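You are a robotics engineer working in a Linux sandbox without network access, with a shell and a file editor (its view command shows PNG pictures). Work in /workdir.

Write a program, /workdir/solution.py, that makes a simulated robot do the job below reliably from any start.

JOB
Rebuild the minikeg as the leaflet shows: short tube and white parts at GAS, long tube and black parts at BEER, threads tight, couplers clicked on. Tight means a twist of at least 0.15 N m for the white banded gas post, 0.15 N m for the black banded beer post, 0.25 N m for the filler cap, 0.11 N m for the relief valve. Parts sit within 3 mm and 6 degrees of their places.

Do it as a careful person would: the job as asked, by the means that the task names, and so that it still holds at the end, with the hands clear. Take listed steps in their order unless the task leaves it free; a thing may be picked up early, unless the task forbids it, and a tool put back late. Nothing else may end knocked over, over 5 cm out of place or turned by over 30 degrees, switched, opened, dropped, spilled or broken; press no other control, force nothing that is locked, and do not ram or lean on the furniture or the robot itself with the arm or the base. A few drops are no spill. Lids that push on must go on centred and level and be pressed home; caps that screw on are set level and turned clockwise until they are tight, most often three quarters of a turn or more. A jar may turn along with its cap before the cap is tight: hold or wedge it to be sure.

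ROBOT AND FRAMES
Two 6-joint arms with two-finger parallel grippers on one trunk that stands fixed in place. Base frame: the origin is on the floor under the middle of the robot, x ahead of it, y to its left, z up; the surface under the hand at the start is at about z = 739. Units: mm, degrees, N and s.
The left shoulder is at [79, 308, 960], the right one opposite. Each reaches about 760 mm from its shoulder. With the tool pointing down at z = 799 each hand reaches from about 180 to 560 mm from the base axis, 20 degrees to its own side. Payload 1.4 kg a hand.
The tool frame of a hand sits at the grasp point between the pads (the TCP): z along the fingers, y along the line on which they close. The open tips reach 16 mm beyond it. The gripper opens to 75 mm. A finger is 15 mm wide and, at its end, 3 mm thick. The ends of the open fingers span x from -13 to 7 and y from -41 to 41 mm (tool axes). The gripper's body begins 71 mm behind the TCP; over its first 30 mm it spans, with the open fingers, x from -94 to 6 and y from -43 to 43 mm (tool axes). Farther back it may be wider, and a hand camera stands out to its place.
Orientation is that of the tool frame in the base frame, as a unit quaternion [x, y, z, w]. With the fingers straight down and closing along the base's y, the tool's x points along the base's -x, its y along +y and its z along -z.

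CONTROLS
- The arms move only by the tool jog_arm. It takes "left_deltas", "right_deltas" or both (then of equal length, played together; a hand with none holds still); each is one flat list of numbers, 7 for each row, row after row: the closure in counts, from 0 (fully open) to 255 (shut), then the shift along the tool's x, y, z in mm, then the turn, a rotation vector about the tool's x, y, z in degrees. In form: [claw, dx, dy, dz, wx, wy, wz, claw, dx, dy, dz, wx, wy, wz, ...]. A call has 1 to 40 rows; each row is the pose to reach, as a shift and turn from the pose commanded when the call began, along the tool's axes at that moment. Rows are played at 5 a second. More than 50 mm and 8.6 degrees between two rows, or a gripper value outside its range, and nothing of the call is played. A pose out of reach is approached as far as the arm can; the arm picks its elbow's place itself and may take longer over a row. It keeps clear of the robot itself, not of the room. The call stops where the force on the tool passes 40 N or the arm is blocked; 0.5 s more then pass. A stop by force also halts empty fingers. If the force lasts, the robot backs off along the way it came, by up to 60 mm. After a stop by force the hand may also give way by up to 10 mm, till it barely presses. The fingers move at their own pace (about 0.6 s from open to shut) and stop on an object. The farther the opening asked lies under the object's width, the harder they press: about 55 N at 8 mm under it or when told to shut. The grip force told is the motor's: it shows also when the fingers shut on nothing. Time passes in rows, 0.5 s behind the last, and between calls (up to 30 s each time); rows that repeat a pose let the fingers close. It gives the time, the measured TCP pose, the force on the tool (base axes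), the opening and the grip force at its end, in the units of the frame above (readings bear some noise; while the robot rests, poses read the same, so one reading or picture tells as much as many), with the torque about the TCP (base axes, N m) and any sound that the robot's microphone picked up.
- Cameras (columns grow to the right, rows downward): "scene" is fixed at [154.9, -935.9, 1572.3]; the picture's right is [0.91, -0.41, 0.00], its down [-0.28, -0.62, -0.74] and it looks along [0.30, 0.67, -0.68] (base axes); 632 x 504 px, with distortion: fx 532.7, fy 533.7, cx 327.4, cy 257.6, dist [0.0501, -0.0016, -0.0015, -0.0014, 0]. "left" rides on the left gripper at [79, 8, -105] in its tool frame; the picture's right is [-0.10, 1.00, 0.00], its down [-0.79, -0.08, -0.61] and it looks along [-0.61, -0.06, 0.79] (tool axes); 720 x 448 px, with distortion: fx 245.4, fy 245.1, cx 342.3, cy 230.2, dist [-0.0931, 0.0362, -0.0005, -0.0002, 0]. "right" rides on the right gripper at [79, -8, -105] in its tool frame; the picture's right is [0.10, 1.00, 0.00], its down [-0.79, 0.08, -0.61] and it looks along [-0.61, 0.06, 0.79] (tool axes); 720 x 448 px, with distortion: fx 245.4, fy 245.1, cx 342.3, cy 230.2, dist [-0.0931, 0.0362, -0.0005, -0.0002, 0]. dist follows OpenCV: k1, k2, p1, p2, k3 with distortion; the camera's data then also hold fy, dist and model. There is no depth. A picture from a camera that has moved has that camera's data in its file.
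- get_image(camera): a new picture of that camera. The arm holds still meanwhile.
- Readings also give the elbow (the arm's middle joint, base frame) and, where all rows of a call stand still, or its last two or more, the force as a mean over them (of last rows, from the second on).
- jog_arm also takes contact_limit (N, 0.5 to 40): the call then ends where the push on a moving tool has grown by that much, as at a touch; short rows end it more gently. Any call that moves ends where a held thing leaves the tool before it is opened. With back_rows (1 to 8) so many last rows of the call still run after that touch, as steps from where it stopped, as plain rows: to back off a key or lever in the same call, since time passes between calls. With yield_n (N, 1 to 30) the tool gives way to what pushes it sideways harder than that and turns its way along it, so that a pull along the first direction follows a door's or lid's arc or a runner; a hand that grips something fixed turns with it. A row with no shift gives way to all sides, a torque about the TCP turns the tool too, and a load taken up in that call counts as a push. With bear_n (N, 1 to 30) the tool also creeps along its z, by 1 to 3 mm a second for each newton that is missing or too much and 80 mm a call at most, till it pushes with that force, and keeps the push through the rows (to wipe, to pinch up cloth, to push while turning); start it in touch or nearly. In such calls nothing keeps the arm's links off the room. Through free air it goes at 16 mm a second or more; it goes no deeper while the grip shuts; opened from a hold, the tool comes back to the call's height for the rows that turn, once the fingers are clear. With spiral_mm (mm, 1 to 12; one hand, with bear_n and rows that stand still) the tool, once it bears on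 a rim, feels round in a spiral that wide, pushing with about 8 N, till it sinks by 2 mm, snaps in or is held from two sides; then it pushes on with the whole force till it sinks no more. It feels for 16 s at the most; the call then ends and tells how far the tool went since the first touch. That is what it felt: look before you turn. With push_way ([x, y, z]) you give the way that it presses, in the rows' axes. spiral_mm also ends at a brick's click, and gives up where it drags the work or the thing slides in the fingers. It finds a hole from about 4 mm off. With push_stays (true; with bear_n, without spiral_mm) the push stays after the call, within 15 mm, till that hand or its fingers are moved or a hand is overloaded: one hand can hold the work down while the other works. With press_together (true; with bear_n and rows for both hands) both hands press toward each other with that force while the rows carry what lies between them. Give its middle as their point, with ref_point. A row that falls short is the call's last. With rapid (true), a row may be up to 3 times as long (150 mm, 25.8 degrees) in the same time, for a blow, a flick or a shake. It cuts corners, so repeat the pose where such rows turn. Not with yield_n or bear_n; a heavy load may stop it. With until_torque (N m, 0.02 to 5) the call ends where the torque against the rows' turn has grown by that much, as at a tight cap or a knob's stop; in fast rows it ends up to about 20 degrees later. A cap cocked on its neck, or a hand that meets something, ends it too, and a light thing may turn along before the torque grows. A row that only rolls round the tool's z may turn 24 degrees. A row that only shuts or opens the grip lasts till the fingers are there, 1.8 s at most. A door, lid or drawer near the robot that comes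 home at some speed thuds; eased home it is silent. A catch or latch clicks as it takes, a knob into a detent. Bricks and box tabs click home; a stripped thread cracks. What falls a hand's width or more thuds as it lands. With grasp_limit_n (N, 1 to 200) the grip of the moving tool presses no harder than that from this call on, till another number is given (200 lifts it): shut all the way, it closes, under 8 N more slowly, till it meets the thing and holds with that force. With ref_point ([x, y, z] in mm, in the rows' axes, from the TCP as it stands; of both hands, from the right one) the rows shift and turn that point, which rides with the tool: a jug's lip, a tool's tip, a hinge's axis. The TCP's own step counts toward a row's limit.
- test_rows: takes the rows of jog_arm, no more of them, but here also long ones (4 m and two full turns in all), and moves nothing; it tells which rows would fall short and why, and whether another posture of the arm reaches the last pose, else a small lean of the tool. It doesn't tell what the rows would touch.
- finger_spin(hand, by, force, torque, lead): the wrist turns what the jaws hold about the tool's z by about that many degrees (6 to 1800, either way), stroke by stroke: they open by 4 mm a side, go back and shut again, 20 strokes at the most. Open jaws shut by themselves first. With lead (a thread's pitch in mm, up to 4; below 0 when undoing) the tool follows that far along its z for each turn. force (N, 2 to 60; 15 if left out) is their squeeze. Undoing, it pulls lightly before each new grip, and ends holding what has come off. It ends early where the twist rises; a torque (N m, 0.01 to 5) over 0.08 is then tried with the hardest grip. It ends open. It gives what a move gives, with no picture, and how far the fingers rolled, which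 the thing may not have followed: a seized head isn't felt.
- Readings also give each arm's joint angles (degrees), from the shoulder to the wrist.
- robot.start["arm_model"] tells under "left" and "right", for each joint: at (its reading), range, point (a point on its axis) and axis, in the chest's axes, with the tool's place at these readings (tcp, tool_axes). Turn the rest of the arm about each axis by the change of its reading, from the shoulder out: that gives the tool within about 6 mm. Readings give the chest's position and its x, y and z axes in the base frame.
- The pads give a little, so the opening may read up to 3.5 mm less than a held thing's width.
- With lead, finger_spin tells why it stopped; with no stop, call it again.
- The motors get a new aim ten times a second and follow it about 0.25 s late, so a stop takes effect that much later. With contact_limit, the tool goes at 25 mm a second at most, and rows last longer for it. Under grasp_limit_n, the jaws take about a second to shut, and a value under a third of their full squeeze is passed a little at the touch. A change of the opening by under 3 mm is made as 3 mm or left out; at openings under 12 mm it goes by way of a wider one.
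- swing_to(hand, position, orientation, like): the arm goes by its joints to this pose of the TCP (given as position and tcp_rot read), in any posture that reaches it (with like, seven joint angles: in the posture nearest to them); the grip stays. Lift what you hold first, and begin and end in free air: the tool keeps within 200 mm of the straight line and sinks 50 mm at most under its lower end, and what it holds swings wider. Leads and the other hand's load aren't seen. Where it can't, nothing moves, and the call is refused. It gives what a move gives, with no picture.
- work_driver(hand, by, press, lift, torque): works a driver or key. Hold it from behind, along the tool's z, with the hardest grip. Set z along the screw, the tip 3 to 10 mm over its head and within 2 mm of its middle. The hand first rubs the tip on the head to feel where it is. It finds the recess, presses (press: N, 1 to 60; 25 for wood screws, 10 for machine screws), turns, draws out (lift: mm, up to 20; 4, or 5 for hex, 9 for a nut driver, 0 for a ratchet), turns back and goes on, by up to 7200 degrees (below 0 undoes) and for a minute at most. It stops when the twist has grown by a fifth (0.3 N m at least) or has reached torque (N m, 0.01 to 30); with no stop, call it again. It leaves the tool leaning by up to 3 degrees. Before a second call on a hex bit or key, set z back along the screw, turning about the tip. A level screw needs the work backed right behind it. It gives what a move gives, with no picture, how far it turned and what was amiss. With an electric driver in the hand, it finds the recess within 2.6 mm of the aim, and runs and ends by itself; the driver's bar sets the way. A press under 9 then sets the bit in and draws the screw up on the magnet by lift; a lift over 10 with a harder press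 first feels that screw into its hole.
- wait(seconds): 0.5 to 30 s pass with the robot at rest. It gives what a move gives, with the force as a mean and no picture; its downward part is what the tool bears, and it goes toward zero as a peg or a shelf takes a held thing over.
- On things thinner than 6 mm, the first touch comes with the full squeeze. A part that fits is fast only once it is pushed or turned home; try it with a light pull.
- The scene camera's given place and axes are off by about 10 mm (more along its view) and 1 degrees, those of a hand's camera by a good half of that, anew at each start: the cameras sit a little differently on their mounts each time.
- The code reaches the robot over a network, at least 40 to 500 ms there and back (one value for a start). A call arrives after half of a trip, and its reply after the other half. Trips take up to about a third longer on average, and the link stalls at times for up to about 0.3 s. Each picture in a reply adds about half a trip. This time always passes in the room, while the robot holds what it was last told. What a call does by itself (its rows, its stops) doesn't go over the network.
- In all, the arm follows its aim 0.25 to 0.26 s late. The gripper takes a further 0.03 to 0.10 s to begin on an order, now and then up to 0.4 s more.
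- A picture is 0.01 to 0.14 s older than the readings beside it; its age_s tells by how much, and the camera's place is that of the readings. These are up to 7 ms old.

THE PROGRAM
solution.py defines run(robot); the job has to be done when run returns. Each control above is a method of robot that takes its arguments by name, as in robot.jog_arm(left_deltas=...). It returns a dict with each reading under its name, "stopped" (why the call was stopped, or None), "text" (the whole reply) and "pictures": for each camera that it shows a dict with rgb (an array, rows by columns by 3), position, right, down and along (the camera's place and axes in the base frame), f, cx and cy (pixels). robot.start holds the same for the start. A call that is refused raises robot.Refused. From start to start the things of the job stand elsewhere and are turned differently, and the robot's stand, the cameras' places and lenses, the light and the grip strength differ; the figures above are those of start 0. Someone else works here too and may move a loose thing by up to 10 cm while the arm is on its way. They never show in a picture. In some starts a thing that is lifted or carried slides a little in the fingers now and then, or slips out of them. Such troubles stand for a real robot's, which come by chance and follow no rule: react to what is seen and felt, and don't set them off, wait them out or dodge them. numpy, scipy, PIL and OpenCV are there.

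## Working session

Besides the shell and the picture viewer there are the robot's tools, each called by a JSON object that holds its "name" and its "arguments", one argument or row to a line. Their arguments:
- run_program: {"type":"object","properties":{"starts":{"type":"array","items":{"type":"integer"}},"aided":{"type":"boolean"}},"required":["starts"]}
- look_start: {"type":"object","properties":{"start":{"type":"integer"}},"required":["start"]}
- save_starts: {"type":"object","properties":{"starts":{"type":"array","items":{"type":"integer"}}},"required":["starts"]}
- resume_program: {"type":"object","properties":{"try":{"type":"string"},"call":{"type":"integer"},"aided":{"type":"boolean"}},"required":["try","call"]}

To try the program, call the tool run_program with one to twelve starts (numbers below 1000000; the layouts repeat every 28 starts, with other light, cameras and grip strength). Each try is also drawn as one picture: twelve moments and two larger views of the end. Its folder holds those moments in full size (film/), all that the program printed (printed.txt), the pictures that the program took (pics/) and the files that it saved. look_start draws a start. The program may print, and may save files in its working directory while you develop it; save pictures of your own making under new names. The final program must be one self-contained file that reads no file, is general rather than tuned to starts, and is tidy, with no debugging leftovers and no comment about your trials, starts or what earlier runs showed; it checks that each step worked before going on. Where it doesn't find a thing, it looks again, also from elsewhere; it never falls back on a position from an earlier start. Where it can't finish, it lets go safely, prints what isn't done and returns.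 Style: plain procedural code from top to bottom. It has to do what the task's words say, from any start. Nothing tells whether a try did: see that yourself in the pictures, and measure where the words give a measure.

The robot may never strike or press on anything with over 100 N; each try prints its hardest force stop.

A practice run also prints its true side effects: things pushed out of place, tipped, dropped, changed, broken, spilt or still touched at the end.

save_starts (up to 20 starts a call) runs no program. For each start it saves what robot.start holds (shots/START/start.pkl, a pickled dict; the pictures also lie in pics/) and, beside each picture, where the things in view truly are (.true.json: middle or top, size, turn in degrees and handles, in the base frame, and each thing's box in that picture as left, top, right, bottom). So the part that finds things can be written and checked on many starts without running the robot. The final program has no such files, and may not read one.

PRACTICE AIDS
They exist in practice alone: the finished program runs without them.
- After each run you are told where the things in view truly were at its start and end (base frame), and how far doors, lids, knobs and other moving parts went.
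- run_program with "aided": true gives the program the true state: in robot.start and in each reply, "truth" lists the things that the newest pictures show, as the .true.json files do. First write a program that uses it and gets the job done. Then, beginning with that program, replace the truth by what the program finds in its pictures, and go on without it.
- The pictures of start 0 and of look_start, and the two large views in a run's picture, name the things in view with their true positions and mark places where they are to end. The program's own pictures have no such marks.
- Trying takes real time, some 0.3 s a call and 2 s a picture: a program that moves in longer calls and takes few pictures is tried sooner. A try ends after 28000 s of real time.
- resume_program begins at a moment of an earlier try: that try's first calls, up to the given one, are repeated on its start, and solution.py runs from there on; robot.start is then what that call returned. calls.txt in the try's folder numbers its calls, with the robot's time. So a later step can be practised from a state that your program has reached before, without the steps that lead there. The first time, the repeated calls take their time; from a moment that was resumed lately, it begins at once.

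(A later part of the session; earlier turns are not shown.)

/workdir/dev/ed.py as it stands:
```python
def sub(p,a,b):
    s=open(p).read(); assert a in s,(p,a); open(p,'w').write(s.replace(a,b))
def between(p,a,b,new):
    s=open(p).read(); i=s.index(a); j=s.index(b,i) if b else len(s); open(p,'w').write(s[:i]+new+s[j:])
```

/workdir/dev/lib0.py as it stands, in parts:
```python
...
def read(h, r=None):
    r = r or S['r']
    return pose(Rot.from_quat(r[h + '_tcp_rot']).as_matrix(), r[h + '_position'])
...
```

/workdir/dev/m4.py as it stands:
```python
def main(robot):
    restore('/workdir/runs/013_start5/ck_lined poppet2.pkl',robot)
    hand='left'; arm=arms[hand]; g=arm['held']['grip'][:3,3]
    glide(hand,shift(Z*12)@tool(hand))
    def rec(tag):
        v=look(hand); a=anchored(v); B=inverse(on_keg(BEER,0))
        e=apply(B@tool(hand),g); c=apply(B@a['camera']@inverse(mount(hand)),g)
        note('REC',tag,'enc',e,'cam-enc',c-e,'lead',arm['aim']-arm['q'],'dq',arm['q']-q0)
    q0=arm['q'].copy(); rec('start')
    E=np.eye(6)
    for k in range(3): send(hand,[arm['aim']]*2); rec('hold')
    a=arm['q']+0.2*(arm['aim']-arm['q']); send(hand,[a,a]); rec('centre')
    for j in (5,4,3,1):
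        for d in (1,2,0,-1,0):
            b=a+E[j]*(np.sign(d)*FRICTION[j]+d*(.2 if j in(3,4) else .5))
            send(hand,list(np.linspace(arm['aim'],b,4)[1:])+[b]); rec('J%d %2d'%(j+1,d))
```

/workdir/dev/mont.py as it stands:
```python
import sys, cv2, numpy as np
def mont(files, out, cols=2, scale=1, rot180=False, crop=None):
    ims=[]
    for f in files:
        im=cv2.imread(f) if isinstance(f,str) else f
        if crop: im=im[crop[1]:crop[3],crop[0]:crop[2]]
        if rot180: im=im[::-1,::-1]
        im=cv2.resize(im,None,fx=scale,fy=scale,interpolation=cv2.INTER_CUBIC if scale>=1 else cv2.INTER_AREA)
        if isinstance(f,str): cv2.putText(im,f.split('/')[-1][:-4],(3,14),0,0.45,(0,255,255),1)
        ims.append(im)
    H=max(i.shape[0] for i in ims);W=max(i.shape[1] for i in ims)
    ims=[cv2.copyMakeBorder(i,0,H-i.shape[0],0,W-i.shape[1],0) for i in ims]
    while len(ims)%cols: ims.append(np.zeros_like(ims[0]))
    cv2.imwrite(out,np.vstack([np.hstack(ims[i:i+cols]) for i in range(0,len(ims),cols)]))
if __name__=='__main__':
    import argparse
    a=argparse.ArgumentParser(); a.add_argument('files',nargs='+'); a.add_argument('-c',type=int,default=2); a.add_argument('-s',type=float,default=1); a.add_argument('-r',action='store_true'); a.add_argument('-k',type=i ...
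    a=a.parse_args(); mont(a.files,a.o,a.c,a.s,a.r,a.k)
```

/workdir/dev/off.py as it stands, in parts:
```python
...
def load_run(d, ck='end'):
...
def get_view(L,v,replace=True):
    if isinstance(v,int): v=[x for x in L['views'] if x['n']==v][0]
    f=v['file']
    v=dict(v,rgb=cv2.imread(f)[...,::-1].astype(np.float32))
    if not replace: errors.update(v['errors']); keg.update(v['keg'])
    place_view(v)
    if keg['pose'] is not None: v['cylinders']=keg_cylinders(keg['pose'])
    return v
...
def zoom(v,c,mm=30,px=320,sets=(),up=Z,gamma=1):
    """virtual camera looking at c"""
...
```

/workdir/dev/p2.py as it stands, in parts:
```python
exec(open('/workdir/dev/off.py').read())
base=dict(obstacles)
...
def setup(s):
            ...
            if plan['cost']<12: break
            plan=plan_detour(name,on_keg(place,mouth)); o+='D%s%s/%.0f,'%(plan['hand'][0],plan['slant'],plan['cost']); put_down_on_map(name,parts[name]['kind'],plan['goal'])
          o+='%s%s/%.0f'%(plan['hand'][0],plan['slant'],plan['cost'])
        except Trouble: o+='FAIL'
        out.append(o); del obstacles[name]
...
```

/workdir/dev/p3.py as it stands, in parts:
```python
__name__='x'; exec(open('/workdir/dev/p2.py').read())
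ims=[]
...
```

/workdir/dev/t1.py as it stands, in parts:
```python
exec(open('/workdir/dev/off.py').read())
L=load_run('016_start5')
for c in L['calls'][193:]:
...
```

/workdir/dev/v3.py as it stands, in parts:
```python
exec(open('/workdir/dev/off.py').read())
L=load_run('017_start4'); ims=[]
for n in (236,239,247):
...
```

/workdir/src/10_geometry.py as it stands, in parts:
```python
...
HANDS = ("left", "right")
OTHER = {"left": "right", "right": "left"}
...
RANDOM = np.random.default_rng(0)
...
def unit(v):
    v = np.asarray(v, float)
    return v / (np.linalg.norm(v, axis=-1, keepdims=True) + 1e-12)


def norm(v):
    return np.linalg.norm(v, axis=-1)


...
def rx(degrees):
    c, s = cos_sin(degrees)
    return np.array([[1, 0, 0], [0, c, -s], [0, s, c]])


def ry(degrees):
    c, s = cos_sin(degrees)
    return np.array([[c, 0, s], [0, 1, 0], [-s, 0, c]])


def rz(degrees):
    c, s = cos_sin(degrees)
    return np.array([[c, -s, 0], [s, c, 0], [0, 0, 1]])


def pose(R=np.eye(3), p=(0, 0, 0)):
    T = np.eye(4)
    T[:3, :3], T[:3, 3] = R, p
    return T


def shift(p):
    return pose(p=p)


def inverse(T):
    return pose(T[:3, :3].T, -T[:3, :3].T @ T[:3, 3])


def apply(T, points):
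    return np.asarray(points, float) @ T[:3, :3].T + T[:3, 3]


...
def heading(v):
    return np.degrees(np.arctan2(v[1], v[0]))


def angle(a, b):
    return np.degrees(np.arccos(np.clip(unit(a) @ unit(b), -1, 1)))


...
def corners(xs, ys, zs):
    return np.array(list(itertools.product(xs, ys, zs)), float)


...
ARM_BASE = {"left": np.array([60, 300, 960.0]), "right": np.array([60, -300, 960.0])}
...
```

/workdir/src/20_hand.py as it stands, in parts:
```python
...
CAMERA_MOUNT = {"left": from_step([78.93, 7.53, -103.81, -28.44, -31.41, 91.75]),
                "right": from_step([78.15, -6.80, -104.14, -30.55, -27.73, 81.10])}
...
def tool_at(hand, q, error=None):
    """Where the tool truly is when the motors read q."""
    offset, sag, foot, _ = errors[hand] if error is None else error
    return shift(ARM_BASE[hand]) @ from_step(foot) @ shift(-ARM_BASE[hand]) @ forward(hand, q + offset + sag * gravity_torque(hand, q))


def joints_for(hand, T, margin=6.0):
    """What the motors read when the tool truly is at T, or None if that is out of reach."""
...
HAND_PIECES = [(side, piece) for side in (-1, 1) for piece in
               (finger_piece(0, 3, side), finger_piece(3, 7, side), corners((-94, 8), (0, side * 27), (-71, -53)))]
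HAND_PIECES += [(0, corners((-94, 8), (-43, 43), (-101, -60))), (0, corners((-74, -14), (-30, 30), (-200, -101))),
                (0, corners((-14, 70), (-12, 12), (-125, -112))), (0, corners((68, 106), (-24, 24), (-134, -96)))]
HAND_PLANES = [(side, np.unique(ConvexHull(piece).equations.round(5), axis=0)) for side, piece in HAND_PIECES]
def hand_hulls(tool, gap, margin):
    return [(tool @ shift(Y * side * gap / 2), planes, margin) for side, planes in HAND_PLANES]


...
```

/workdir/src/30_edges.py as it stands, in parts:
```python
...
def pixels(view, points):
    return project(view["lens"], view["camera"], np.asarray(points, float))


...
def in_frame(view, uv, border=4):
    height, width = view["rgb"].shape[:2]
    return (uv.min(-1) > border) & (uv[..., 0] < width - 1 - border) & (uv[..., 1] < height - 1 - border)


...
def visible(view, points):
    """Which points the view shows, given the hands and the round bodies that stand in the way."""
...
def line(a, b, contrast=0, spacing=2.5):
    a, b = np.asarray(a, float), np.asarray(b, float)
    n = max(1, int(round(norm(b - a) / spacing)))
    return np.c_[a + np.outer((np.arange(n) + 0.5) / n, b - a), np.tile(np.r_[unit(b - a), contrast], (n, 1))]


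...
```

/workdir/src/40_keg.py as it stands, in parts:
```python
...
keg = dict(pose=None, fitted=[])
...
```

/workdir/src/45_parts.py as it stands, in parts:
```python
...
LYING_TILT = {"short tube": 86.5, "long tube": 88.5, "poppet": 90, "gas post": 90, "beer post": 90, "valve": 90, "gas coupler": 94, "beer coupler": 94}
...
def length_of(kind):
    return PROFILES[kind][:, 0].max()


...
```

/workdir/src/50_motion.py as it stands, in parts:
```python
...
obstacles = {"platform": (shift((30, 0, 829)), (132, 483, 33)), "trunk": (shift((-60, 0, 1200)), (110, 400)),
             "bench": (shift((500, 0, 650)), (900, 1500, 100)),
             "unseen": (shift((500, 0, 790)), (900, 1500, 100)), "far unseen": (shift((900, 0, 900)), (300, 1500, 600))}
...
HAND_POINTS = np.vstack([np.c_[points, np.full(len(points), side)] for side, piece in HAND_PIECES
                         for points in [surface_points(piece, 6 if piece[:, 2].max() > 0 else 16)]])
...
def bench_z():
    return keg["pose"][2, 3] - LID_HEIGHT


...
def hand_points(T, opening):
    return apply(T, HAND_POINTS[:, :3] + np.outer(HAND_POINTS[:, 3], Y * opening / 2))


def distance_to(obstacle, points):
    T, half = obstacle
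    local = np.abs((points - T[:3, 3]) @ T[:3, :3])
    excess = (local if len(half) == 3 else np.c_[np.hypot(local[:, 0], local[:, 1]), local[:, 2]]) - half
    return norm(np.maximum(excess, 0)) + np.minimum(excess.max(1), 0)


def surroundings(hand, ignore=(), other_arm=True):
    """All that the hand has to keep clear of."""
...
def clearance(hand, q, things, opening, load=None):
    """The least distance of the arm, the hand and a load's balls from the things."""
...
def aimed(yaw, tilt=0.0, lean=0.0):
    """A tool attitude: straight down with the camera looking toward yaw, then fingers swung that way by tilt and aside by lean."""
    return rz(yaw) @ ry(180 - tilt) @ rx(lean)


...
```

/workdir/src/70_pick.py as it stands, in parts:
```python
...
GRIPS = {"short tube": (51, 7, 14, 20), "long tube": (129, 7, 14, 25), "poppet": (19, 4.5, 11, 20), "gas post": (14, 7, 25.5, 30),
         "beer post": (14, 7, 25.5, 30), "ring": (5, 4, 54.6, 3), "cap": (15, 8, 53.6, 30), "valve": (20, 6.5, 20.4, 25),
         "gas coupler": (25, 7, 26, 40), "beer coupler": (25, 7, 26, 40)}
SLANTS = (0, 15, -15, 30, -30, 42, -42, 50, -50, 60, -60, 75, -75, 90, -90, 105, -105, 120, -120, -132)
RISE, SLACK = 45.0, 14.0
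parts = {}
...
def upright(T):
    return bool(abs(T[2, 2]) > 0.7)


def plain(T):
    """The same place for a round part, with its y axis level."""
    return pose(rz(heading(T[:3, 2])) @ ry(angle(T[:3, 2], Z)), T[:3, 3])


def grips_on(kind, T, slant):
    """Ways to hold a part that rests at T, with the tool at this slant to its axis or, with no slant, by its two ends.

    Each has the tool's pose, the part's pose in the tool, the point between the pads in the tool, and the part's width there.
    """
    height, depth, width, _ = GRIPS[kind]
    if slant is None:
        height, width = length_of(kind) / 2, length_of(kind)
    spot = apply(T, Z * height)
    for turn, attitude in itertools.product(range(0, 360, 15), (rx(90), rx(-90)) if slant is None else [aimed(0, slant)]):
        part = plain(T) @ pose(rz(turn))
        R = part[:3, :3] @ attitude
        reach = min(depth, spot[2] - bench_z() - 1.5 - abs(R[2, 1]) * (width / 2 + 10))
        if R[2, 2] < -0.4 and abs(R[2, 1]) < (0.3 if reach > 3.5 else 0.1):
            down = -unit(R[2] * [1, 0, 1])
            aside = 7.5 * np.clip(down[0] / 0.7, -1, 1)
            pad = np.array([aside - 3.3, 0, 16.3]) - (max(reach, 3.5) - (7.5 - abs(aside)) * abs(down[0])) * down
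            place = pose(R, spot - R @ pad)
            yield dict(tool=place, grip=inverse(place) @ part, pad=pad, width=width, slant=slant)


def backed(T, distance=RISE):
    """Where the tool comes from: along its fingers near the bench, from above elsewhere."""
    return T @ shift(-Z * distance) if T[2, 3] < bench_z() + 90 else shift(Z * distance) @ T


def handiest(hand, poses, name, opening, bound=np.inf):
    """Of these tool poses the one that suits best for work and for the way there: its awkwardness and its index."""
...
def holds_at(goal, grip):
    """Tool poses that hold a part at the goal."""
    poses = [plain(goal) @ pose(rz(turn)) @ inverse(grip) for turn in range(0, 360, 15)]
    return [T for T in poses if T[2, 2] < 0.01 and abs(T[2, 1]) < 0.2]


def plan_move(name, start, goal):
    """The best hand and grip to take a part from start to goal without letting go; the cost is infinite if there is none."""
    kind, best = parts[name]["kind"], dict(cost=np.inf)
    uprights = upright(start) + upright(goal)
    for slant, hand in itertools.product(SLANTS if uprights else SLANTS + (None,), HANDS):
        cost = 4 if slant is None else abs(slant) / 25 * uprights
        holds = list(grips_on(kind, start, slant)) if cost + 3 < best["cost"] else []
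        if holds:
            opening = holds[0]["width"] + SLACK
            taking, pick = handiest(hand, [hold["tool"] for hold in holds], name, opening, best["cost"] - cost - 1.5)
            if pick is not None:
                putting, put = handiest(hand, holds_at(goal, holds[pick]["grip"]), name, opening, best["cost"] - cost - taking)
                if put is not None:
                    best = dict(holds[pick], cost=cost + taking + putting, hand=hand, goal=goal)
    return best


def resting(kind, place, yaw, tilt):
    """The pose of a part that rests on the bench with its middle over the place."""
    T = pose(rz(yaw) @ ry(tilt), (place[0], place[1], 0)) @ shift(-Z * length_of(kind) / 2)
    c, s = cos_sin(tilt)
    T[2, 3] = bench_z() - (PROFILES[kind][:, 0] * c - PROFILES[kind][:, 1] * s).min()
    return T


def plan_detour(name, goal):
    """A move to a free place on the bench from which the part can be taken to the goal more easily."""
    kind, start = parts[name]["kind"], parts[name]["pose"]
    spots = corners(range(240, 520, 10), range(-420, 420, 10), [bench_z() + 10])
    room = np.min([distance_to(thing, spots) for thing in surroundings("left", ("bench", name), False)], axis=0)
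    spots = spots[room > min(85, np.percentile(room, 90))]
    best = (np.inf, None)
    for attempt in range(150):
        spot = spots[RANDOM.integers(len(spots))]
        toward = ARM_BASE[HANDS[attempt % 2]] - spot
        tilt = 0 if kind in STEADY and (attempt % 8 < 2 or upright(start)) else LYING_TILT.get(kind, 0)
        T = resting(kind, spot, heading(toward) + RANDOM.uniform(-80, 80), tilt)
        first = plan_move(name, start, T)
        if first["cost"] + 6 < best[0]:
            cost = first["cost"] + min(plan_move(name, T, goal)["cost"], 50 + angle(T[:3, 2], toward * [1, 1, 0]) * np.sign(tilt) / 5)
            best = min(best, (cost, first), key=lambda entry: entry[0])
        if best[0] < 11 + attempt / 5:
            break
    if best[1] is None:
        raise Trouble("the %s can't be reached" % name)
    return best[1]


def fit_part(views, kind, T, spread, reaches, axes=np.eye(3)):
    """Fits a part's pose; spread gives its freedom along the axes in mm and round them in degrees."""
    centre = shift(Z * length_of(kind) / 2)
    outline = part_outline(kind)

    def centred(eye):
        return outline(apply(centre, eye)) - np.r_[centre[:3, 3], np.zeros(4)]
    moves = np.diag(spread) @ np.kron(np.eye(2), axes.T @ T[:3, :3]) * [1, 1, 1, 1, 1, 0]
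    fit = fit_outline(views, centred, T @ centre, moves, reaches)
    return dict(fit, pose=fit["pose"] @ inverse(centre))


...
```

View /workdir/tmp/a.png

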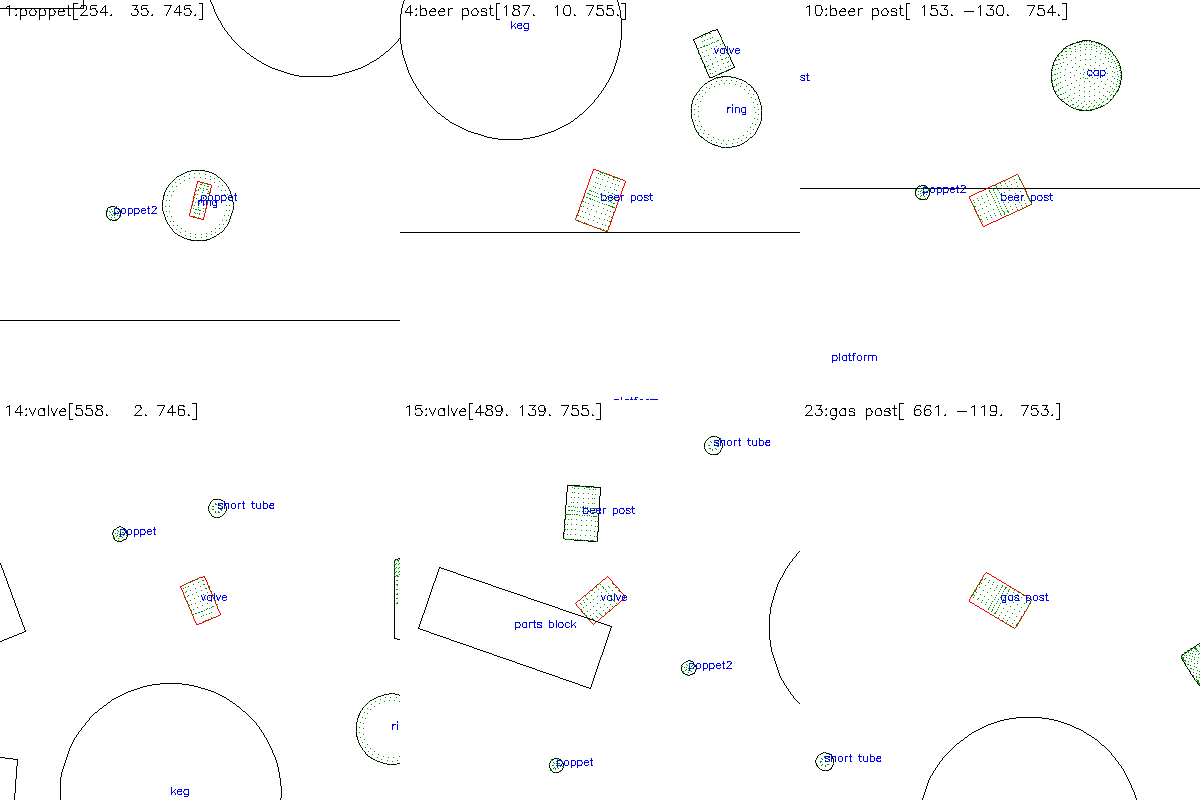

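```bash
cd /workdir; python3 - <<'E'
exec(open('dev/ed.py').read())
between('src/70_pick.py','def grips_on(','def backed(','''def grips_on(kind, T, slant, skew=0):
    """Ways to hold a part that rests at T, with the tool at this slant to its axis or, with no slant, by its two ends.

    With a skew the closing jaws turn a lying part by that much. Each way has the tool's pose,
    the part's pose in the tool, the point between the pads in the tool, and the widths of the part and of the open jaws.
    """
    height, depth, width, _ = GRIPS[kind]
    if slant is None:
        height, width = length_of(kind) / 2, length_of(kind)
    spot, opening = apply(T, Z * height), width + SLACK + abs(skew) / 3
    for turn, attitude in itertools.product(range(0, 360, 15), (rx(90), rx(-90)) if slant is None else [aimed(0, slant)]):
        part = shift(spot) @ pose(rz(skew)) @ shift(-spot) @ plain(T) @ pose(rz(turn))
        R = part[:3, :3] @ attitude
        reach = min(depth, spot[2] - bench_z() - 1.5 - abs(R[2, 1]) * (opening / 2 + 3))
        if R[2, 2] < -0.4 and abs(R[2, 1]) < (0.3 if reach > 3.5 else 0.1):
            down = -unit(R[2] * [1, 0, 1])
            aside = 7.5 * np.clip(down[0] / 0.7, -1, 1)
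            pad = np.array([aside - 3.3, 0, 16.3]) - (max(reach, 3.5) - (7.5 - abs(aside)) * abs(down[0])) * down
            place = pose(R, spot - R @ pad)
            yield dict(tool=place, grip=inverse(place) @ part, pad=pad, width=width, opening=opening, style=(slant, skew))


''')
between('src/70_pick.py','def plan_move(','def resting(','''def ways_to_take(name, T, styles):
    """For each hand and style of grip, the handiest way to take the part from T; the best come first."""
    ways = []
    for slant, skew in styles:
        holds = list(grips_on(parts[name]["kind"], T, slant, skew))
        for hand in HANDS if holds else ():
            cost, index = handiest(hand, [hold["tool"] for hold in holds], name, holds[0]["opening"])
            if index is not None:
                cost += (5 if slant is None else abs(slant) / 25 * upright(T)) + (skew / 15) ** 2
                ways.append(dict(holds[index], cost=cost, hand=hand))
    return sorted(ways, key=lambda way: way["cost"])


def best_move(name, ways, goal):
    """Of these ways to take a part the best for bringing it to the goal; the cost is infinite if none will do."""
    best = dict(cost=np.inf)
    for way in ways:
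        cost = way["cost"] + angle(way["grip"][:3, 2], -Z) / 25 * upright(goal)
        if cost + 1.5 < best["cost"]:
            putting, index = handiest(way["hand"], holds_at(goal, way["grip"]), name, way["opening"], best["cost"] - cost)
            if index is not None:
                best = dict(way, cost=cost + putting, goal=goal)
    return best


def plan_move(name, start, goal):
    """The best hand and grip to take a part from start to its place on the keg."""
    if upright(start):
        styles = itertools.product((0, 15, -15, 30, -30, 42, -42, 50, -50, 60, 75), [0])
    else:
        styles = itertools.product((50, -50, 60, -60, 75, -75, 90), (0, 12, -12))
    return best_move(name, ways_to_take(name, start, styles), goal)


''')
between('src/70_pick.py','def plan_detour(','def fit_part(','''def plan_detour(name, goal):
    """A move to a free place on the bench from which the part can be taken to the goal; its cost is that of the move from there."""
    kind, start = parts[name]["kind"], parts[name]["pose"]
    if upright(start):
        styles = itertools.product((0, 15, -15, 30, -30, 42, 50, -50, 60, -60, 75), [0])
    else:
        styles = [(None, 0), (None, 10), (None, -10)]
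        styles += itertools.product((45, 60, 75, 90, 105, 120, -60, -75, -90, -105, -120, -135), (0, 12, -12, 25, -25, 38, -38))
    ways = ways_to_take(name, start, styles)[:12]
    spots = corners(range(240, 520, 10), range(-420, 420, 10), [bench_z() + 10])
    room = np.min([distance_to(thing, spots) for thing in surroundings("left", ("bench", name), False)], axis=0)
    spots = spots[room > min(85, np.percentile(room, 90))]
    least, best = np.inf, dict(cost=np.inf)
    for attempt in range(60 if ways else 0):
        spot = spots[RANDOM.integers(len(spots))]
        yaw = heading(ARM_BASE[HANDS[attempt % 2]] - spot) + RANDOM.uniform(-80, 80)
        first = best_move(name, ways, resting(kind, spot, yaw, LYING_TILT.get(kind, 0)))
        if first["cost"] + 11 < least:
            second = min(plan_move(name, first["goal"], goal)["cost"], 50)
            if first["cost"] + 2 * second < least:
                least, best = first["cost"] + 2 * second, dict(first, cost=second)
        if least - ways[0]["cost"] < 14 + attempt / 4:
            break
    return best


''')
between('src/70_pick.py','SLANTS = ','RISE, ','')
sub('dev/p2.py',"o+='D%s%s/%.0f,'%(plan['hand'][0],plan['slant'],plan['cost'])","o+='D%s%s/%.0f,'%(plan['hand'][0],plan['style'],plan['cost'])")
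sub('dev/p2.py',"plan['slant']","plan['style'][0]")
sub('dev/p2.py',"except Trouble","except KeyError")
E
export OMP_NUM_THREADS=1; python3 dev/p2.py "range(0,14)" > tmp/o1 & python3 dev/p2.py "range(14,28)" > tmp/o2; wait; cat tmp/o1 tmp/o2 | sed 's/, 0)//g; s/(//g'
```

```text
0 2s l-50/8 l30/5 r15/5 l30/6 l90/10 l75/7 r15/5 r0/4 DrNone/7,r-50/7 r-50/9 r60/7
1 3s l42/6 l42/6 FAIL r30/5 l60/6 Dl105/6,l75/6 r0/5 r0/4 l60/8 r-60/6 r75/9
2 1s r42/6 l60/7 r0/4 l60/8 r60/7 r30/6 r30/6 l75/7 r75/8 r75/9
3 4s l30/5 l30/5 l30/6 l0/4 l60/10 l75/8 r0/3 r0/3 DrNone/7,r-50/7 r-50/7 r-50/6
4 3s l30/5 l15/4 l15/6 l30/5 Dl-105, 12)/6,r-50/6 FAIL r-15/6 r0/4 l75/9 r75/8 r-50/9
5 4s l30/5 l30/5 l30/6 l15/4 Dl105/6,l60/6 r75/9 r0/4 r30/6 DlNone/7,l75/7 r90/8 Dr120/6,r60/6
6 3s l30/5 l30/5 r0/4 l0/4 Dl105/7,l60/7 l75/7 r0/4 r0/3 l60/7 Dr105/7,r60/7 r75/7
7 3s l30/5 l30/5 r-30/9 r0/4 l60/8 Dl120/6,l60/6 r0/5 r0/3 l75/12 Dr-90/6,r-60/6 r-75/8
8 3s l15/4 l42/5 l15/5 l30/5 r75/8 l60/6 r-15/6 r0/4 l-50/8 Dr120, 12)/8,r75/8 r75/7
9 3s l50/7 l30/5 l30/6 l30/6 Dr-90, 12)/6,r-50/6 l75/7 r0/4 r15/5 DlNone/7,l60/7 Dr105, -25)/7,r75/7 r-60/6
10 4s r30/5 l42/5 r15/5 r-30/8 l75/7 FAIL r-15/6 r0/4 Dl105/7,l75/7 r75/9 r-50/6
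11 2s r50/7 Dl60/6,l75/6 r30/6 r50/9 l75/8 r-50/6 r15/5 r15/4 Dl105/8,l90/8 r-75/9 r-60/7
12 2s l30/6 l50/6 l30/5 l0/5 DrNone, -10)/7,l75/7 l75/7 r0/4 r0/4 l75/7 r75/9 r60/6
13 2s Dl60/6,l75/6 l60/7 r15/4 l-50/7 r-60/7 r30/6 r42/7 r60/7 Dr120/7,l60/7 r-60/6
14 2s r42/6 l30/5 l30/6 l15/5 r-50/8 l-50/7 r30/6 l30/6 Dr120, 38)/7,r75/7 r-60/6 r-60/6
15 3s l30/5 l50/6 r30/5 r15/5 l60/6 Dl105/6,l60/6 r30/6 r30/5 Dl-90, 25)/7,l75/7 r-60/6 r75/7
16 1s l42/6 l60/7 l42/8 r30/5 r-50/6 r-50/6 r0/4 r0/4 l75/7 r-60/6 r-60/6
17 2s r50/8 l42/5 l0/4 r15/4 l75/8 l90/11 l30/6 r30/6 Dr-90/7,r75/7 r90/9 r-50/7
18 1s r15/4 l50/6 l42/7 r0/4 r-50/6 l60/6 r15/4 r0/3 l75/8 r-60/6 r-50/6
19 1s l15/4 l30/5 l15/5 r-60/8 l90/10 r0/3 r-15/5 r75/11 r-50/8 r-60/6
20 2s l30/5 l42/6 l15/5 l30/6 l-60/9 r-50/7 r15/5 r0/4 l75/8 r-50/7 Dr-105/7,r-60/7
21 1s l30/5 l50/6 l30/8 r30/5 l-50/7 r90/8 l30/6 r30/6 l60/7 r90/8 r75/7
22 2s l15/4 l30/4 l15/5 l-50/8 Dl105/8,l75/8 r30/6 r15/4 l-60/10 r-50/7 r-60/6
23 2s r30/5 Dl60/5,l75/5 r0/4 r30/5 FAIL r60/7 r15/5 r15/5 r90/11 Dr-90, -12)/6,r-60/6 r-50/6
24 2s l15/4 l30/5 l15/5 l15/5 l60/7 Dl120/7,l75/7 r15/4 r15/5 l60/7 r90/9 r90/11
25 3s r30/5 l50/6 r0/4 l42/7 r-50/7 l60/6 r0/4 r0/3 Dl-105/7,l60/7 r75/9 r-50/6
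26 2s l15/5 l42/6 l15/4 l30/6 l-60/9 l75/7 r42/8 r-15/6 l75/7 r-60/6 Dr105/6,r-60/6
27 2s l15/4 l42/5 l15/5 r-50/7 Dl120/7,l75/7 r30/6 r30/5 r60/8 Dr120, 12)/6,l60/6 r-60/6
```

```bash
cd /workdir; cat > dev/p4.py <<'E'
__name__='x'; exec(open('/workdir/dev/p2.py').read())
for a in sys.argv[1:]:
    s,name=a.split(':'); setup(int(s)); k=parts[name]['kind']; P=parts[name]['pose']; spot=apply(P,Z*GRIPS[k][0])
    for n in ('poppet','poppet2','short tube','long tube'): obstacles.pop(n,None)
    print(a,spot,'axis',heading(P[:3,2]))
    for hand in HANDS:
        things=surroundings(hand,('bench',name),False); res=[]
        for yaw,tilt,lean in itertools.product(range(-180,180,10),range(-40,51,10),range(-30,31,10)):
            R=aimed(yaw,tilt,lean); T=pose(R,spot-R@[-3,0,10]); q=joints_for(hand,T)
            if q is None or joints_for(hand,backed(T)) is None: continue
            ob=hand_points(T,40)[HAND_POINTS[:,2]<-30,2].min()-bench_z()
            if ob<5: continue
            c=clearance(hand,q,things,40); res.append((round(c),yaw,tilt,lean,round(ob),q.round()))
        for l in (0,10,20,30):
            for r in sorted([r for r in res if abs(r[3])==l],key=lambda r:-r[0])[:3]: print('  ',hand,*r)
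E
OMP_NUM_THREADS=1 python3 dev/p4.py "4:beer post" "10:beer post" "23:gas post"
```

```text
4:beer post [180.89  12.22 755.  ] axis -20.0
   left 5 -40 -30 0 22 [-60.  60.  76.  70.  10. -17.]
   left -3 -40 -20 0 35 [-61.  50.  89.  56.   7. -20.]
   left -5 -30 -30 0 22 [-57.  58.  80.  66.  13. -24.]
   left 2 -50 -30 10 14 [-58.  60.  76.  69.  14.  -7.]
   left 1 -50 -20 10 29 [-59.  50.  90.  55.  13.  -9.]
   left -3 -30 -20 -10 29 [-62.  53.  85.  61.   2. -30.]
   left 1 -20 -20 -20 22 [-63.  58.  78.  69.  -2. -40.]
   left -1 -80 -20 20 22 [-62.  57.  80.  65.  13.  17.]
   left -3 -80 -10 20 31 [-61.  48.  93.  52.  16.  20.]
   left -11 -80 -20 30 11 [-58.  61.  76.  70.  21.  22.]
   left -15 -80 -10 30 23 [-57.  52.  88.  58.  24.  25.]
   left -16 -20 -10 -30 23 [-69.  58.  77.  71. -13. -49.]
   right -3 -50 -30 0 22 [ 47.  33. 130.   9. -30.  98.]
   right -5 -30 -10 0 45 [ 57.  32. 118.  27. -10.  87.]
   right -6 -40 -20 0 35 [ 52.  33. 123.  21. -20.  92.]
   right -3 -30 -20 -10 29 [ 51.  30. 129.  10. -21.  84.]
   right -5 -40 -30 -10 14 [ 47.  32. 135.   1. -30.  92.]
   right -7 -60 -20 10 29 [ 51.  33. 124.  23. -22. 109.]
   right 1 -20 -20 -20 22 [ 50.  30. 134.  -0. -25.  76.]
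   right -6 -20 -10 -20 31 [ 55.  25. 137.  -2. -14.  78.]
   right -8 -30 -20 -20 22 [ 51.  27. 140.  -8. -22.  88.]
   right -8 -20 -20 -30 11 [ 48.  29. 144. -20. -27.  80.]
   right -8 -10 -20 -30 11 [ 47.  31. 137.  -9. -31.  67.]
   right -14 -30 -20 -30 11 [ 51.  28. 150. -30. -22.  92.]
10:beer post [ 155.75 -135.89  754.  ] axis 115.0
   left 1 0 -20 0 35 [-66.  63.  63.  59.  18. -65.]
   left -4 -10 -20 0 35 [-67.  69.  52.  68.  17. -55.]
   left -4 10 -20 0 35 [-65.  58.  73.  51.  19. -74.]
   left 0 0 -20 10 29 [-64.  54.  81.  41.  22. -66.]
   left -2 -10 -20 10 29 [-65.  59.  72.  50.  22. -56.]
   left -6 -20 -20 10 29 [-66.  64.  61.  58.  21. -46.]
   left -1 -10 -20 20 22 [-63.  53.  87.  33.  28. -58.]
   left -2 -20 -20 20 22 [-63.  58.  76.  43.  28. -47.]
   left -2 0 -20 20 22 [-63.  48.  96.  23.  26. -69.]
   left -6 -50 -20 30 11 [-64.  74.  46.  69.  34. -16.]
   left -9 -20 -20 30 11 [-61.  53.  89.  27.  35. -49.]
   left -9 -10 -20 30 11 [-61.  49.  99.  15.  33. -61.]
   right 1 0 -20 0 35 [ 40.  28. 134.  31. -13.  38.]
   right -2 20 -30 0 22 [ 44.  40. 120.  46. -12.  21.]
   right -4 -10 -20 0 35 [ 37.  26. 138.  28. -15.  45.]
   right 0 0 -20 10 29 [ 45.  32. 127.  39.  -7.  42.]
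   right 0 10 -30 10 14 [ 46.  42. 117.  49.  -8.  31.]
   right -2 -10 -20 10 29 [ 42.  31. 130.  37.  -9.  48.]
   right -1 -10 -20 20 22 [ 46.  37. 122.  46.  -4.  51.]
   right -2 -20 -20 20 22 [ 42.  36. 125.  44.  -7.  57.]
   right -2 0 -20 20 22 [ 50.  38. 120.  47.  -1.  46.]
   right -4 -30 -20 30 11 [ 42.  42. 118.  52.  -7.  64.]
   right -6 60 -20 -30 11 [ 42.  40. 120.  45. -23. -18.]
   right -9 -20 -20 30 11 [ 46.  43. 115.  54.  -4.  59.]
23:gas post [ 657.65 -124.57  753.  ] axis 59.00000000000001
   right 4 50 40 0 23 [ 12.  72.  45.  26. -24. -31.]
   right -11 40 40 0 23 [ 13.  68.  53.  18. -17. -21.]
   right -35 -20 40 0 23 [21. 73. 42. 29. 25. 34.]
   right 8 40 40 -10 19 [ 10.  77.  36.  32. -28. -25.]
   right -2 60 40 10 19 [ 13.  67.  56.  17. -20. -37.]
   right -4 70 40 10 19 [ 12.  71.  48.  25. -27. -47.]
   right 10 90 20 20 40 [ 16.  77.  32.  42. -12. -67.]
   right 10 90 30 20 37 [ 13.  72.  44.  32. -22. -65.]
   right 9 -90 -10 -20 30 [ 11.  74.  41.  40.  -5. 104.]
   right 1 -70 -20 -30 10 [  6.  75.  46.  29. -24.  88.]
   right 0 -70 -10 -30 22 [  9.  71.  51.  26. -14.  85.]
   right -1 -80 -20 -30 10 [  8.  68.  60.  17. -19.  98.]
```

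```bash
cd /workdir; python3 - <<'E'
exec(open('dev/ed.py').read())
sub('src/70_pick.py','def grips_on(kind, T, slant, skew=0):','def grips_on(kind, T, slant, skew=0, roll=0, edge=0):')
sub('src/70_pick.py','''    With a skew the closing jaws turn a lying part by that much. Each way has the tool's pose,
    the part's pose in the tool, the point between the pads in the tool, and the widths of the part and of the open jaws.''','''    With a skew the closing jaws turn a lying part by that much; roll is added to the turns round the part's axis, and edge
    moves the part toward the pads' front edges. Each way has the tool's pose, the part's pose in the tool, the point between
    the pads in the tool, and the widths of the part and of the open jaws.''')
sub('src/70_pick.py','plain(T) @ pose(rz(turn))\n        R =','plain(T) @ pose(rz(turn + roll))\n        R =')
sub('src/70_pick.py','np.array([aside - 3.3, 0, 16.3])','np.array([aside + edge - 3.3, 0, 16.3])')
sub('src/70_pick.py','style=(slant, skew))','style=(slant, skew, roll, edge))')
sub('src/70_pick.py','''    for slant, skew in styles:
        holds = list(grips_on(parts[name]["kind"], T, slant, skew))''','''    for slant, skew, *rest in styles:
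        holds = list(grips_on(parts[name]["kind"], T, slant, skew, *rest))''')
sub('src/70_pick.py','''    ways = ways_to_take(name, start, styles)[:12]
''','''    ways = ways_to_take(name, start, styles)[:12]
    if not ways or ways[0]["cost"] > 12:
        odd = RANDOM.uniform(-1, 1, (1500, 4)) * ([60, 0, 8, 3] if upright(start) else [140, 40, 8, 5])
        styles = [(None if abs(slant) < 40 and not upright(start) else slant, *rest) for slant, *rest in odd]
        ways = sorted(ways + ways_to_take(name, start, styles), key=lambda way: way["cost"])[:12]
''')
sub('dev/p2.py',"plan['style'],plan['cost']);","np.round(np.array(plan['style'],float)),plan['cost']); o+='[room %.0f]'%clearance(plan['hand'],joints_for(plan['hand'],plan['tool']),surroundings(plan['hand'],('bench',name),False),plan['opening']);")
E
export OMP_NUM_THREADS=1; python3 dev/p2.py "4,23,4" > tmp/o1 & python3 dev/p2.py "10,10,23" > tmp/o2; wait; cat tmp/o1 tmp/o2
```

```text
4 16s l30/5 l15/4 l15/6 l30/5 Dl[-105.   12.    0.    0.]/6,[room 11]r-50/6 Dr[ 62. -12.   2.   4.]/6,[room 3]r60/6 r-15/6 r0/4 l75/9 r75/8 r-50/9
23 6s r30/5 Dl[60.  0.  0.  0.]/5,[room 60]l75/5 r0/4 r30/5 FAIL r60/7 r15/5 r15/5 r90/11 Dr[-90. -12.   0.   0.]/6,[room 12]l75/6 r-50/6
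4 16s l30/5 l15/4 l15/6 l30/5 Dl[-105.   12.    0.    0.]/7,[room 11]l-50/7 FAIL r-15/6 r0/4 l75/9 r75/8 r-50/9
10 15s r30/5 l42/5 r15/5 r-30/8 l75/7 Dl[ nan -21.  -5.   5.]/6,[room 3]l-50/6 r-15/6 r0/4 Dl[120.   0.   0.   0.]/7,[room 4]l75/7 r75/9 r-50/6
10 15s r30/5 l42/5 r15/5 r-30/8 l75/7 Dl[ nan -20.  -5.   4.]/6,[room 2]l-50/6 r-15/6 r0/4 Dl[120.   0.   0.   0.]/7,[room 4]l75/7 r75/9 r-50/6
23 7s r30/5 Dl[60.  0.  0.  0.]/6,[room 60]r-60/6 r0/4 r30/5 Dr[135.  -2.   2.   5.]/7,[room 8]l60/7 r60/7 r15/5 r15/5 r90/11 Dr[-90. -12.   0.   0.]/6,[room 12]r-60/6 r-50/6
```

```bash
cd /workdir; cat > dev/v6.py <<'E'
exec(open('/workdir/dev/off.py').read())
def edges(piece):
    C=piece; return np.vstack([line(C[i],C[j],0,3)[:,:3] for i,j in itertools.combinations(range(8),2) if bin(i^j).count('1')==1])
c=[]
for d in ('016_start4','016_start8','016_start5','013_start5','013_start8','017_start4'):
    L=load_run(d)
    for v in L['views']:
        if v['name']=='scene': continue
        v=get_view(L,v); o=OTHER[v['name']]; T=tool_at(o,v['q'][o]); p=apply(T,[85,0,-112]); e=apply(inverse(T),v['camera'][:3,3])-[85,0,-112]
        if in_frame(v,pixels(v,p[None]),30)[0] and norm(e)<330 and visible(dict(v,hulls=hand_hulls(tool_at(v['name'],v['q'][v['name']]),75,5)[:-2]),p[None])[0]: c.append((-abs(unit(e)[1]),len(c),v,T,o))
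ims=[];last=9
for a,_,v,T,o in sorted(c):
    if abs(a-last)<.03: continue
    last=a
    cam=apply(CAMERA_MOUNT[o],corners((-21,21),(-13,13),(-25,-1)))
    ims.append(zoom(v,apply(T,[55,0,-100]),75,500,[apply(T,np.vstack([edges(p) for s,p in HAND_PIECES[-4:]])),apply(T,edges(cam))],up=-T[:3,2],gamma=.7))
mont(ims[:6],'tmp/a.png',3)
E
OMP_NUM_THREADS=1 python3 dev/v6.py
```

```text
(no output)
```

View /workdir/tmp/a.png

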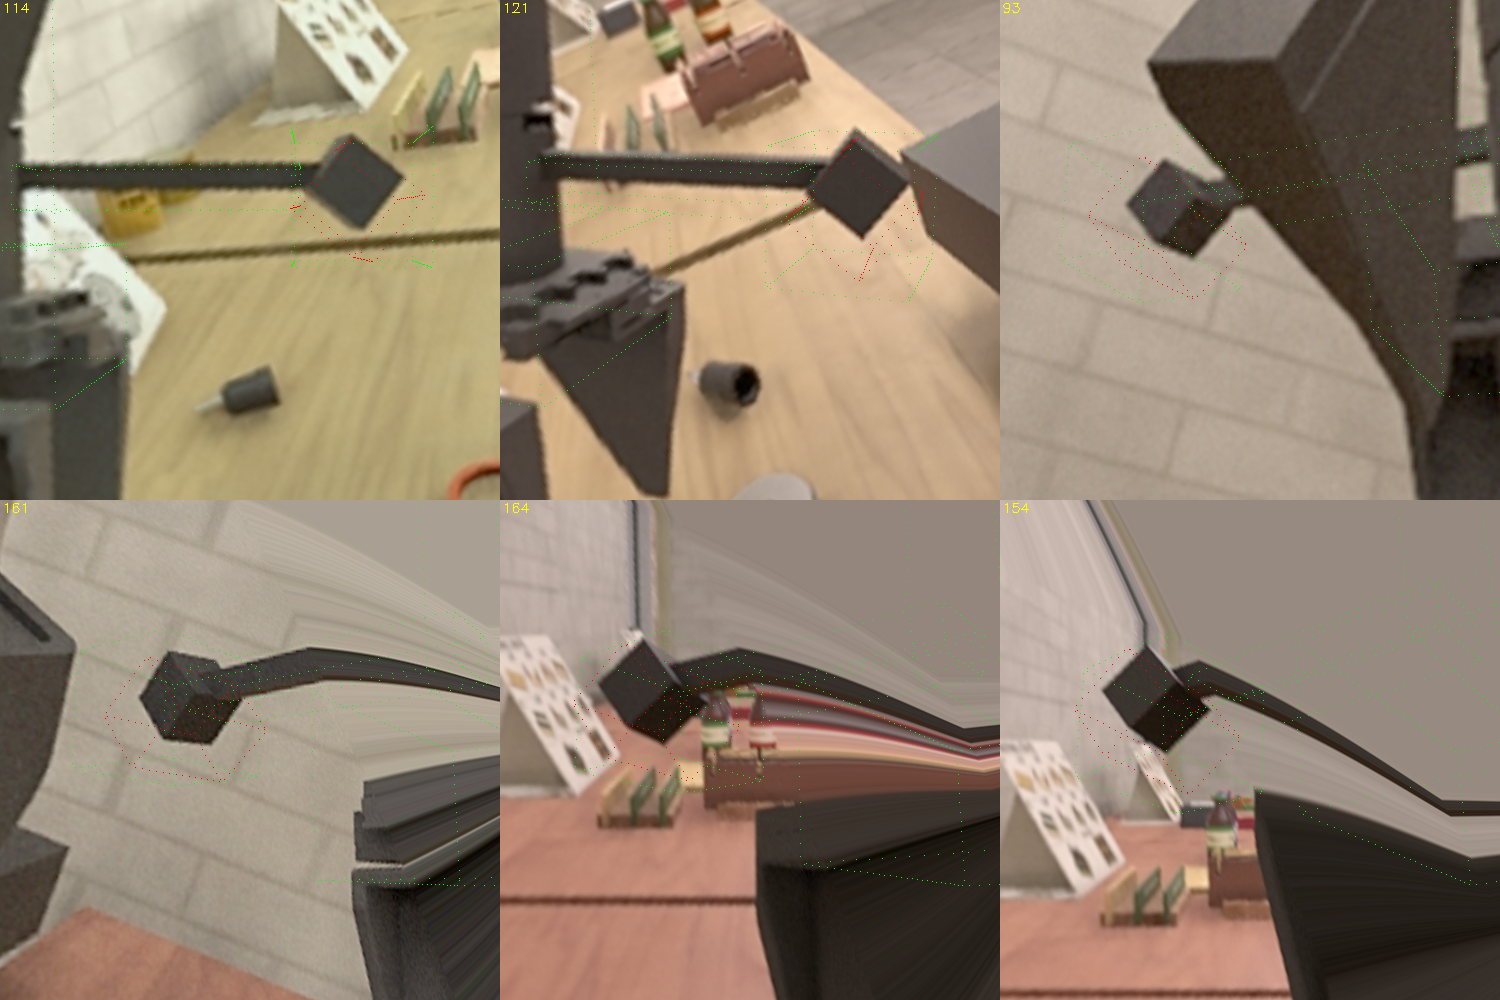

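```bash
cd /workdir; python3 - <<'E'
exec(open('dev/ed.py').read())
sub('src/20_hand.py','''(0, corners((-14, 70), (-12, 12), (-125, -112))), (0, corners((68, 106), (-24, 24), (-134, -96)))]''','''(0, corners((-14, 76), (-11, 11), (-128, -114))), (0, apply(pose(ry(-38), (87.5, 0, -118)), corners((-11, 11), (-19, 19), (-12, 12))))]''')
E
export OMP_NUM_THREADS=1; python3 dev/p2.py "4,23,4" > tmp/o1 & python3 dev/p2.py "10,10,23" > tmp/o2; wait; cat tmp/o1 tmp/o2; sed -i 's/range(-40,51,10)/range(-40,56,5)/; s/for l in (0,10,20,30)/for l in (0,10)/' dev/p4.py;  python3 dev/p4.py "4:beer post" "10:beer post" "23:gas post"
```

```text
4 15s l30/5 l15/4 l15/6 l30/5 Dl[-90.  12.   0.   0.]/6,[room 9]l-50/6 FAIL r-15/6 r0/4 l75/9 r75/8 r-50/9
23 6s r30/5 Dl[60.  0.  0.  0.]/5,[room 60]l75/5 r0/4 r30/5 Dr[128.  10.   7.  -5.]/8,[room 15]r75/8 r60/7 r15/5 r15/5 r90/11 r90/12 r-50/6
4 15s l30/5 l15/4 l15/6 l30/5 Dl[-105.    0.    0.    0.]/8,[room 16]l75/8 FAIL r-15/6 r0/4 l75/9 r75/8 r-50/9
10 14s r30/5 l42/5 r15/5 r-30/8 l75/7 Dl[ nan -21.  -5.   5.]/6,[room 3]l-50/6 r-15/5 r0/4 r-50/11 r75/9 r-50/6
10 13s r30/5 l42/5 r15/5 r-30/8 l75/7 FAIL r-15/5 r0/4 r-50/11 r75/9 r-50/6
23 6s r30/5 Dl[60.  0.  0.  0.]/5,[room 60]l75/5 r0/4 r30/5 Dr[135.  -2.   2.   5.]/7,[room 13]l60/7 r60/7 r15/5 r15/5 r90/11 r90/12 r-50/6
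4:beer post [180.89  12.22 755.  ] axis -20.0
   left 5 -40 -30 0 22 [-60.  60.  76.  70.  10. -17.]
   left 1 -40 -25 0 30 [-60.  55.  83.  63.   8. -18.]
   left -3 -40 -20 0 35 [-61.  50.  89.  56.   7. -20.]
   left 2 -50 -30 10 14 [-58.  60.  76.  69.  14.  -7.]
   left 2 -50 -25 10 23 [-59.  55.  83.  62.  14.  -8.]
   left 1 -50 -20 10 29 [-59.  50.  90.  55.  13.  -9.]
   right 0 -50 -35 0 12 [ 45.  36. 130.   8. -35.  96.]
   right -3 -50 -30 0 22 [ 47.  33. 130.   9. -30.  98.]
   right -5 -30 -10 0 45 [ 57.  32. 118.  27. -10.  87.]
   right -3 -30 -25 -10 23 [ 49.  33. 128.  11. -26.  82.]
   right -3 -30 -20 -10 29 [ 51.  30. 129.  10. -21.  84.]
   right -3 120 50 -10 11 [ 50.  32. 128.   9. -50. -71.]
10:beer post [ 155.75 -135.89  754.  ] axis 115.0
   left 3 0 -25 0 30 [-65.  67.  58.  64.  23. -62.]
   left 1 0 -20 0 35 [-66.  63.  63.  59.  18. -65.]
   left 1 10 -25 0 30 [-64.  61.  70.  54.  24. -72.]
   left 4 0 -25 10 23 [-63.  57.  77.  44.  27. -65.]
   left 1 -10 -25 10 23 [-64.  63.  66.  55.  26. -54.]
   left 0 0 -20 10 29 [-64.  54.  81.  41.  22. -66.]
   right 2 20 -35 0 12 [ 43.  45. 115.  51. -13.  20.]
   right 1 0 -20 0 35 [ 40.  28. 134.  31. -13.  38.]
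   right 0 10 -25 0 30 [ 42.  34. 127.  38. -13.  29.]
   right 4 0 -25 10 23 [ 43.  36. 124.  43.  -9.  39.]
   right 0 0 -20 10 29 [ 45.  32. 127.  39.  -7.  42.]
   right 0 10 -30 10 14 [ 46.  42. 117.  49.  -8.  31.]
23:gas post [ 657.65 -124.57  753.  ] axis 59.00000000000001
   right 4 50 40 0 37 [ 12.  72.  45.  26. -24. -31.]
   right 4 60 45 0 26 [ 10.  73.  44.  27. -33. -41.]
   right 3 60 50 0 14 [  9.  70.  53.  16. -37. -39.]
   right 10 40 40 -10 34 [ 10.  77.  36.  32. -28. -25.]
   right 9 70 35 10 40 [ 13.  75.  38.  35. -22. -48.]
   right 9 70 40 10 35 [ 12.  71.  48.  25. -27. -47.]
```

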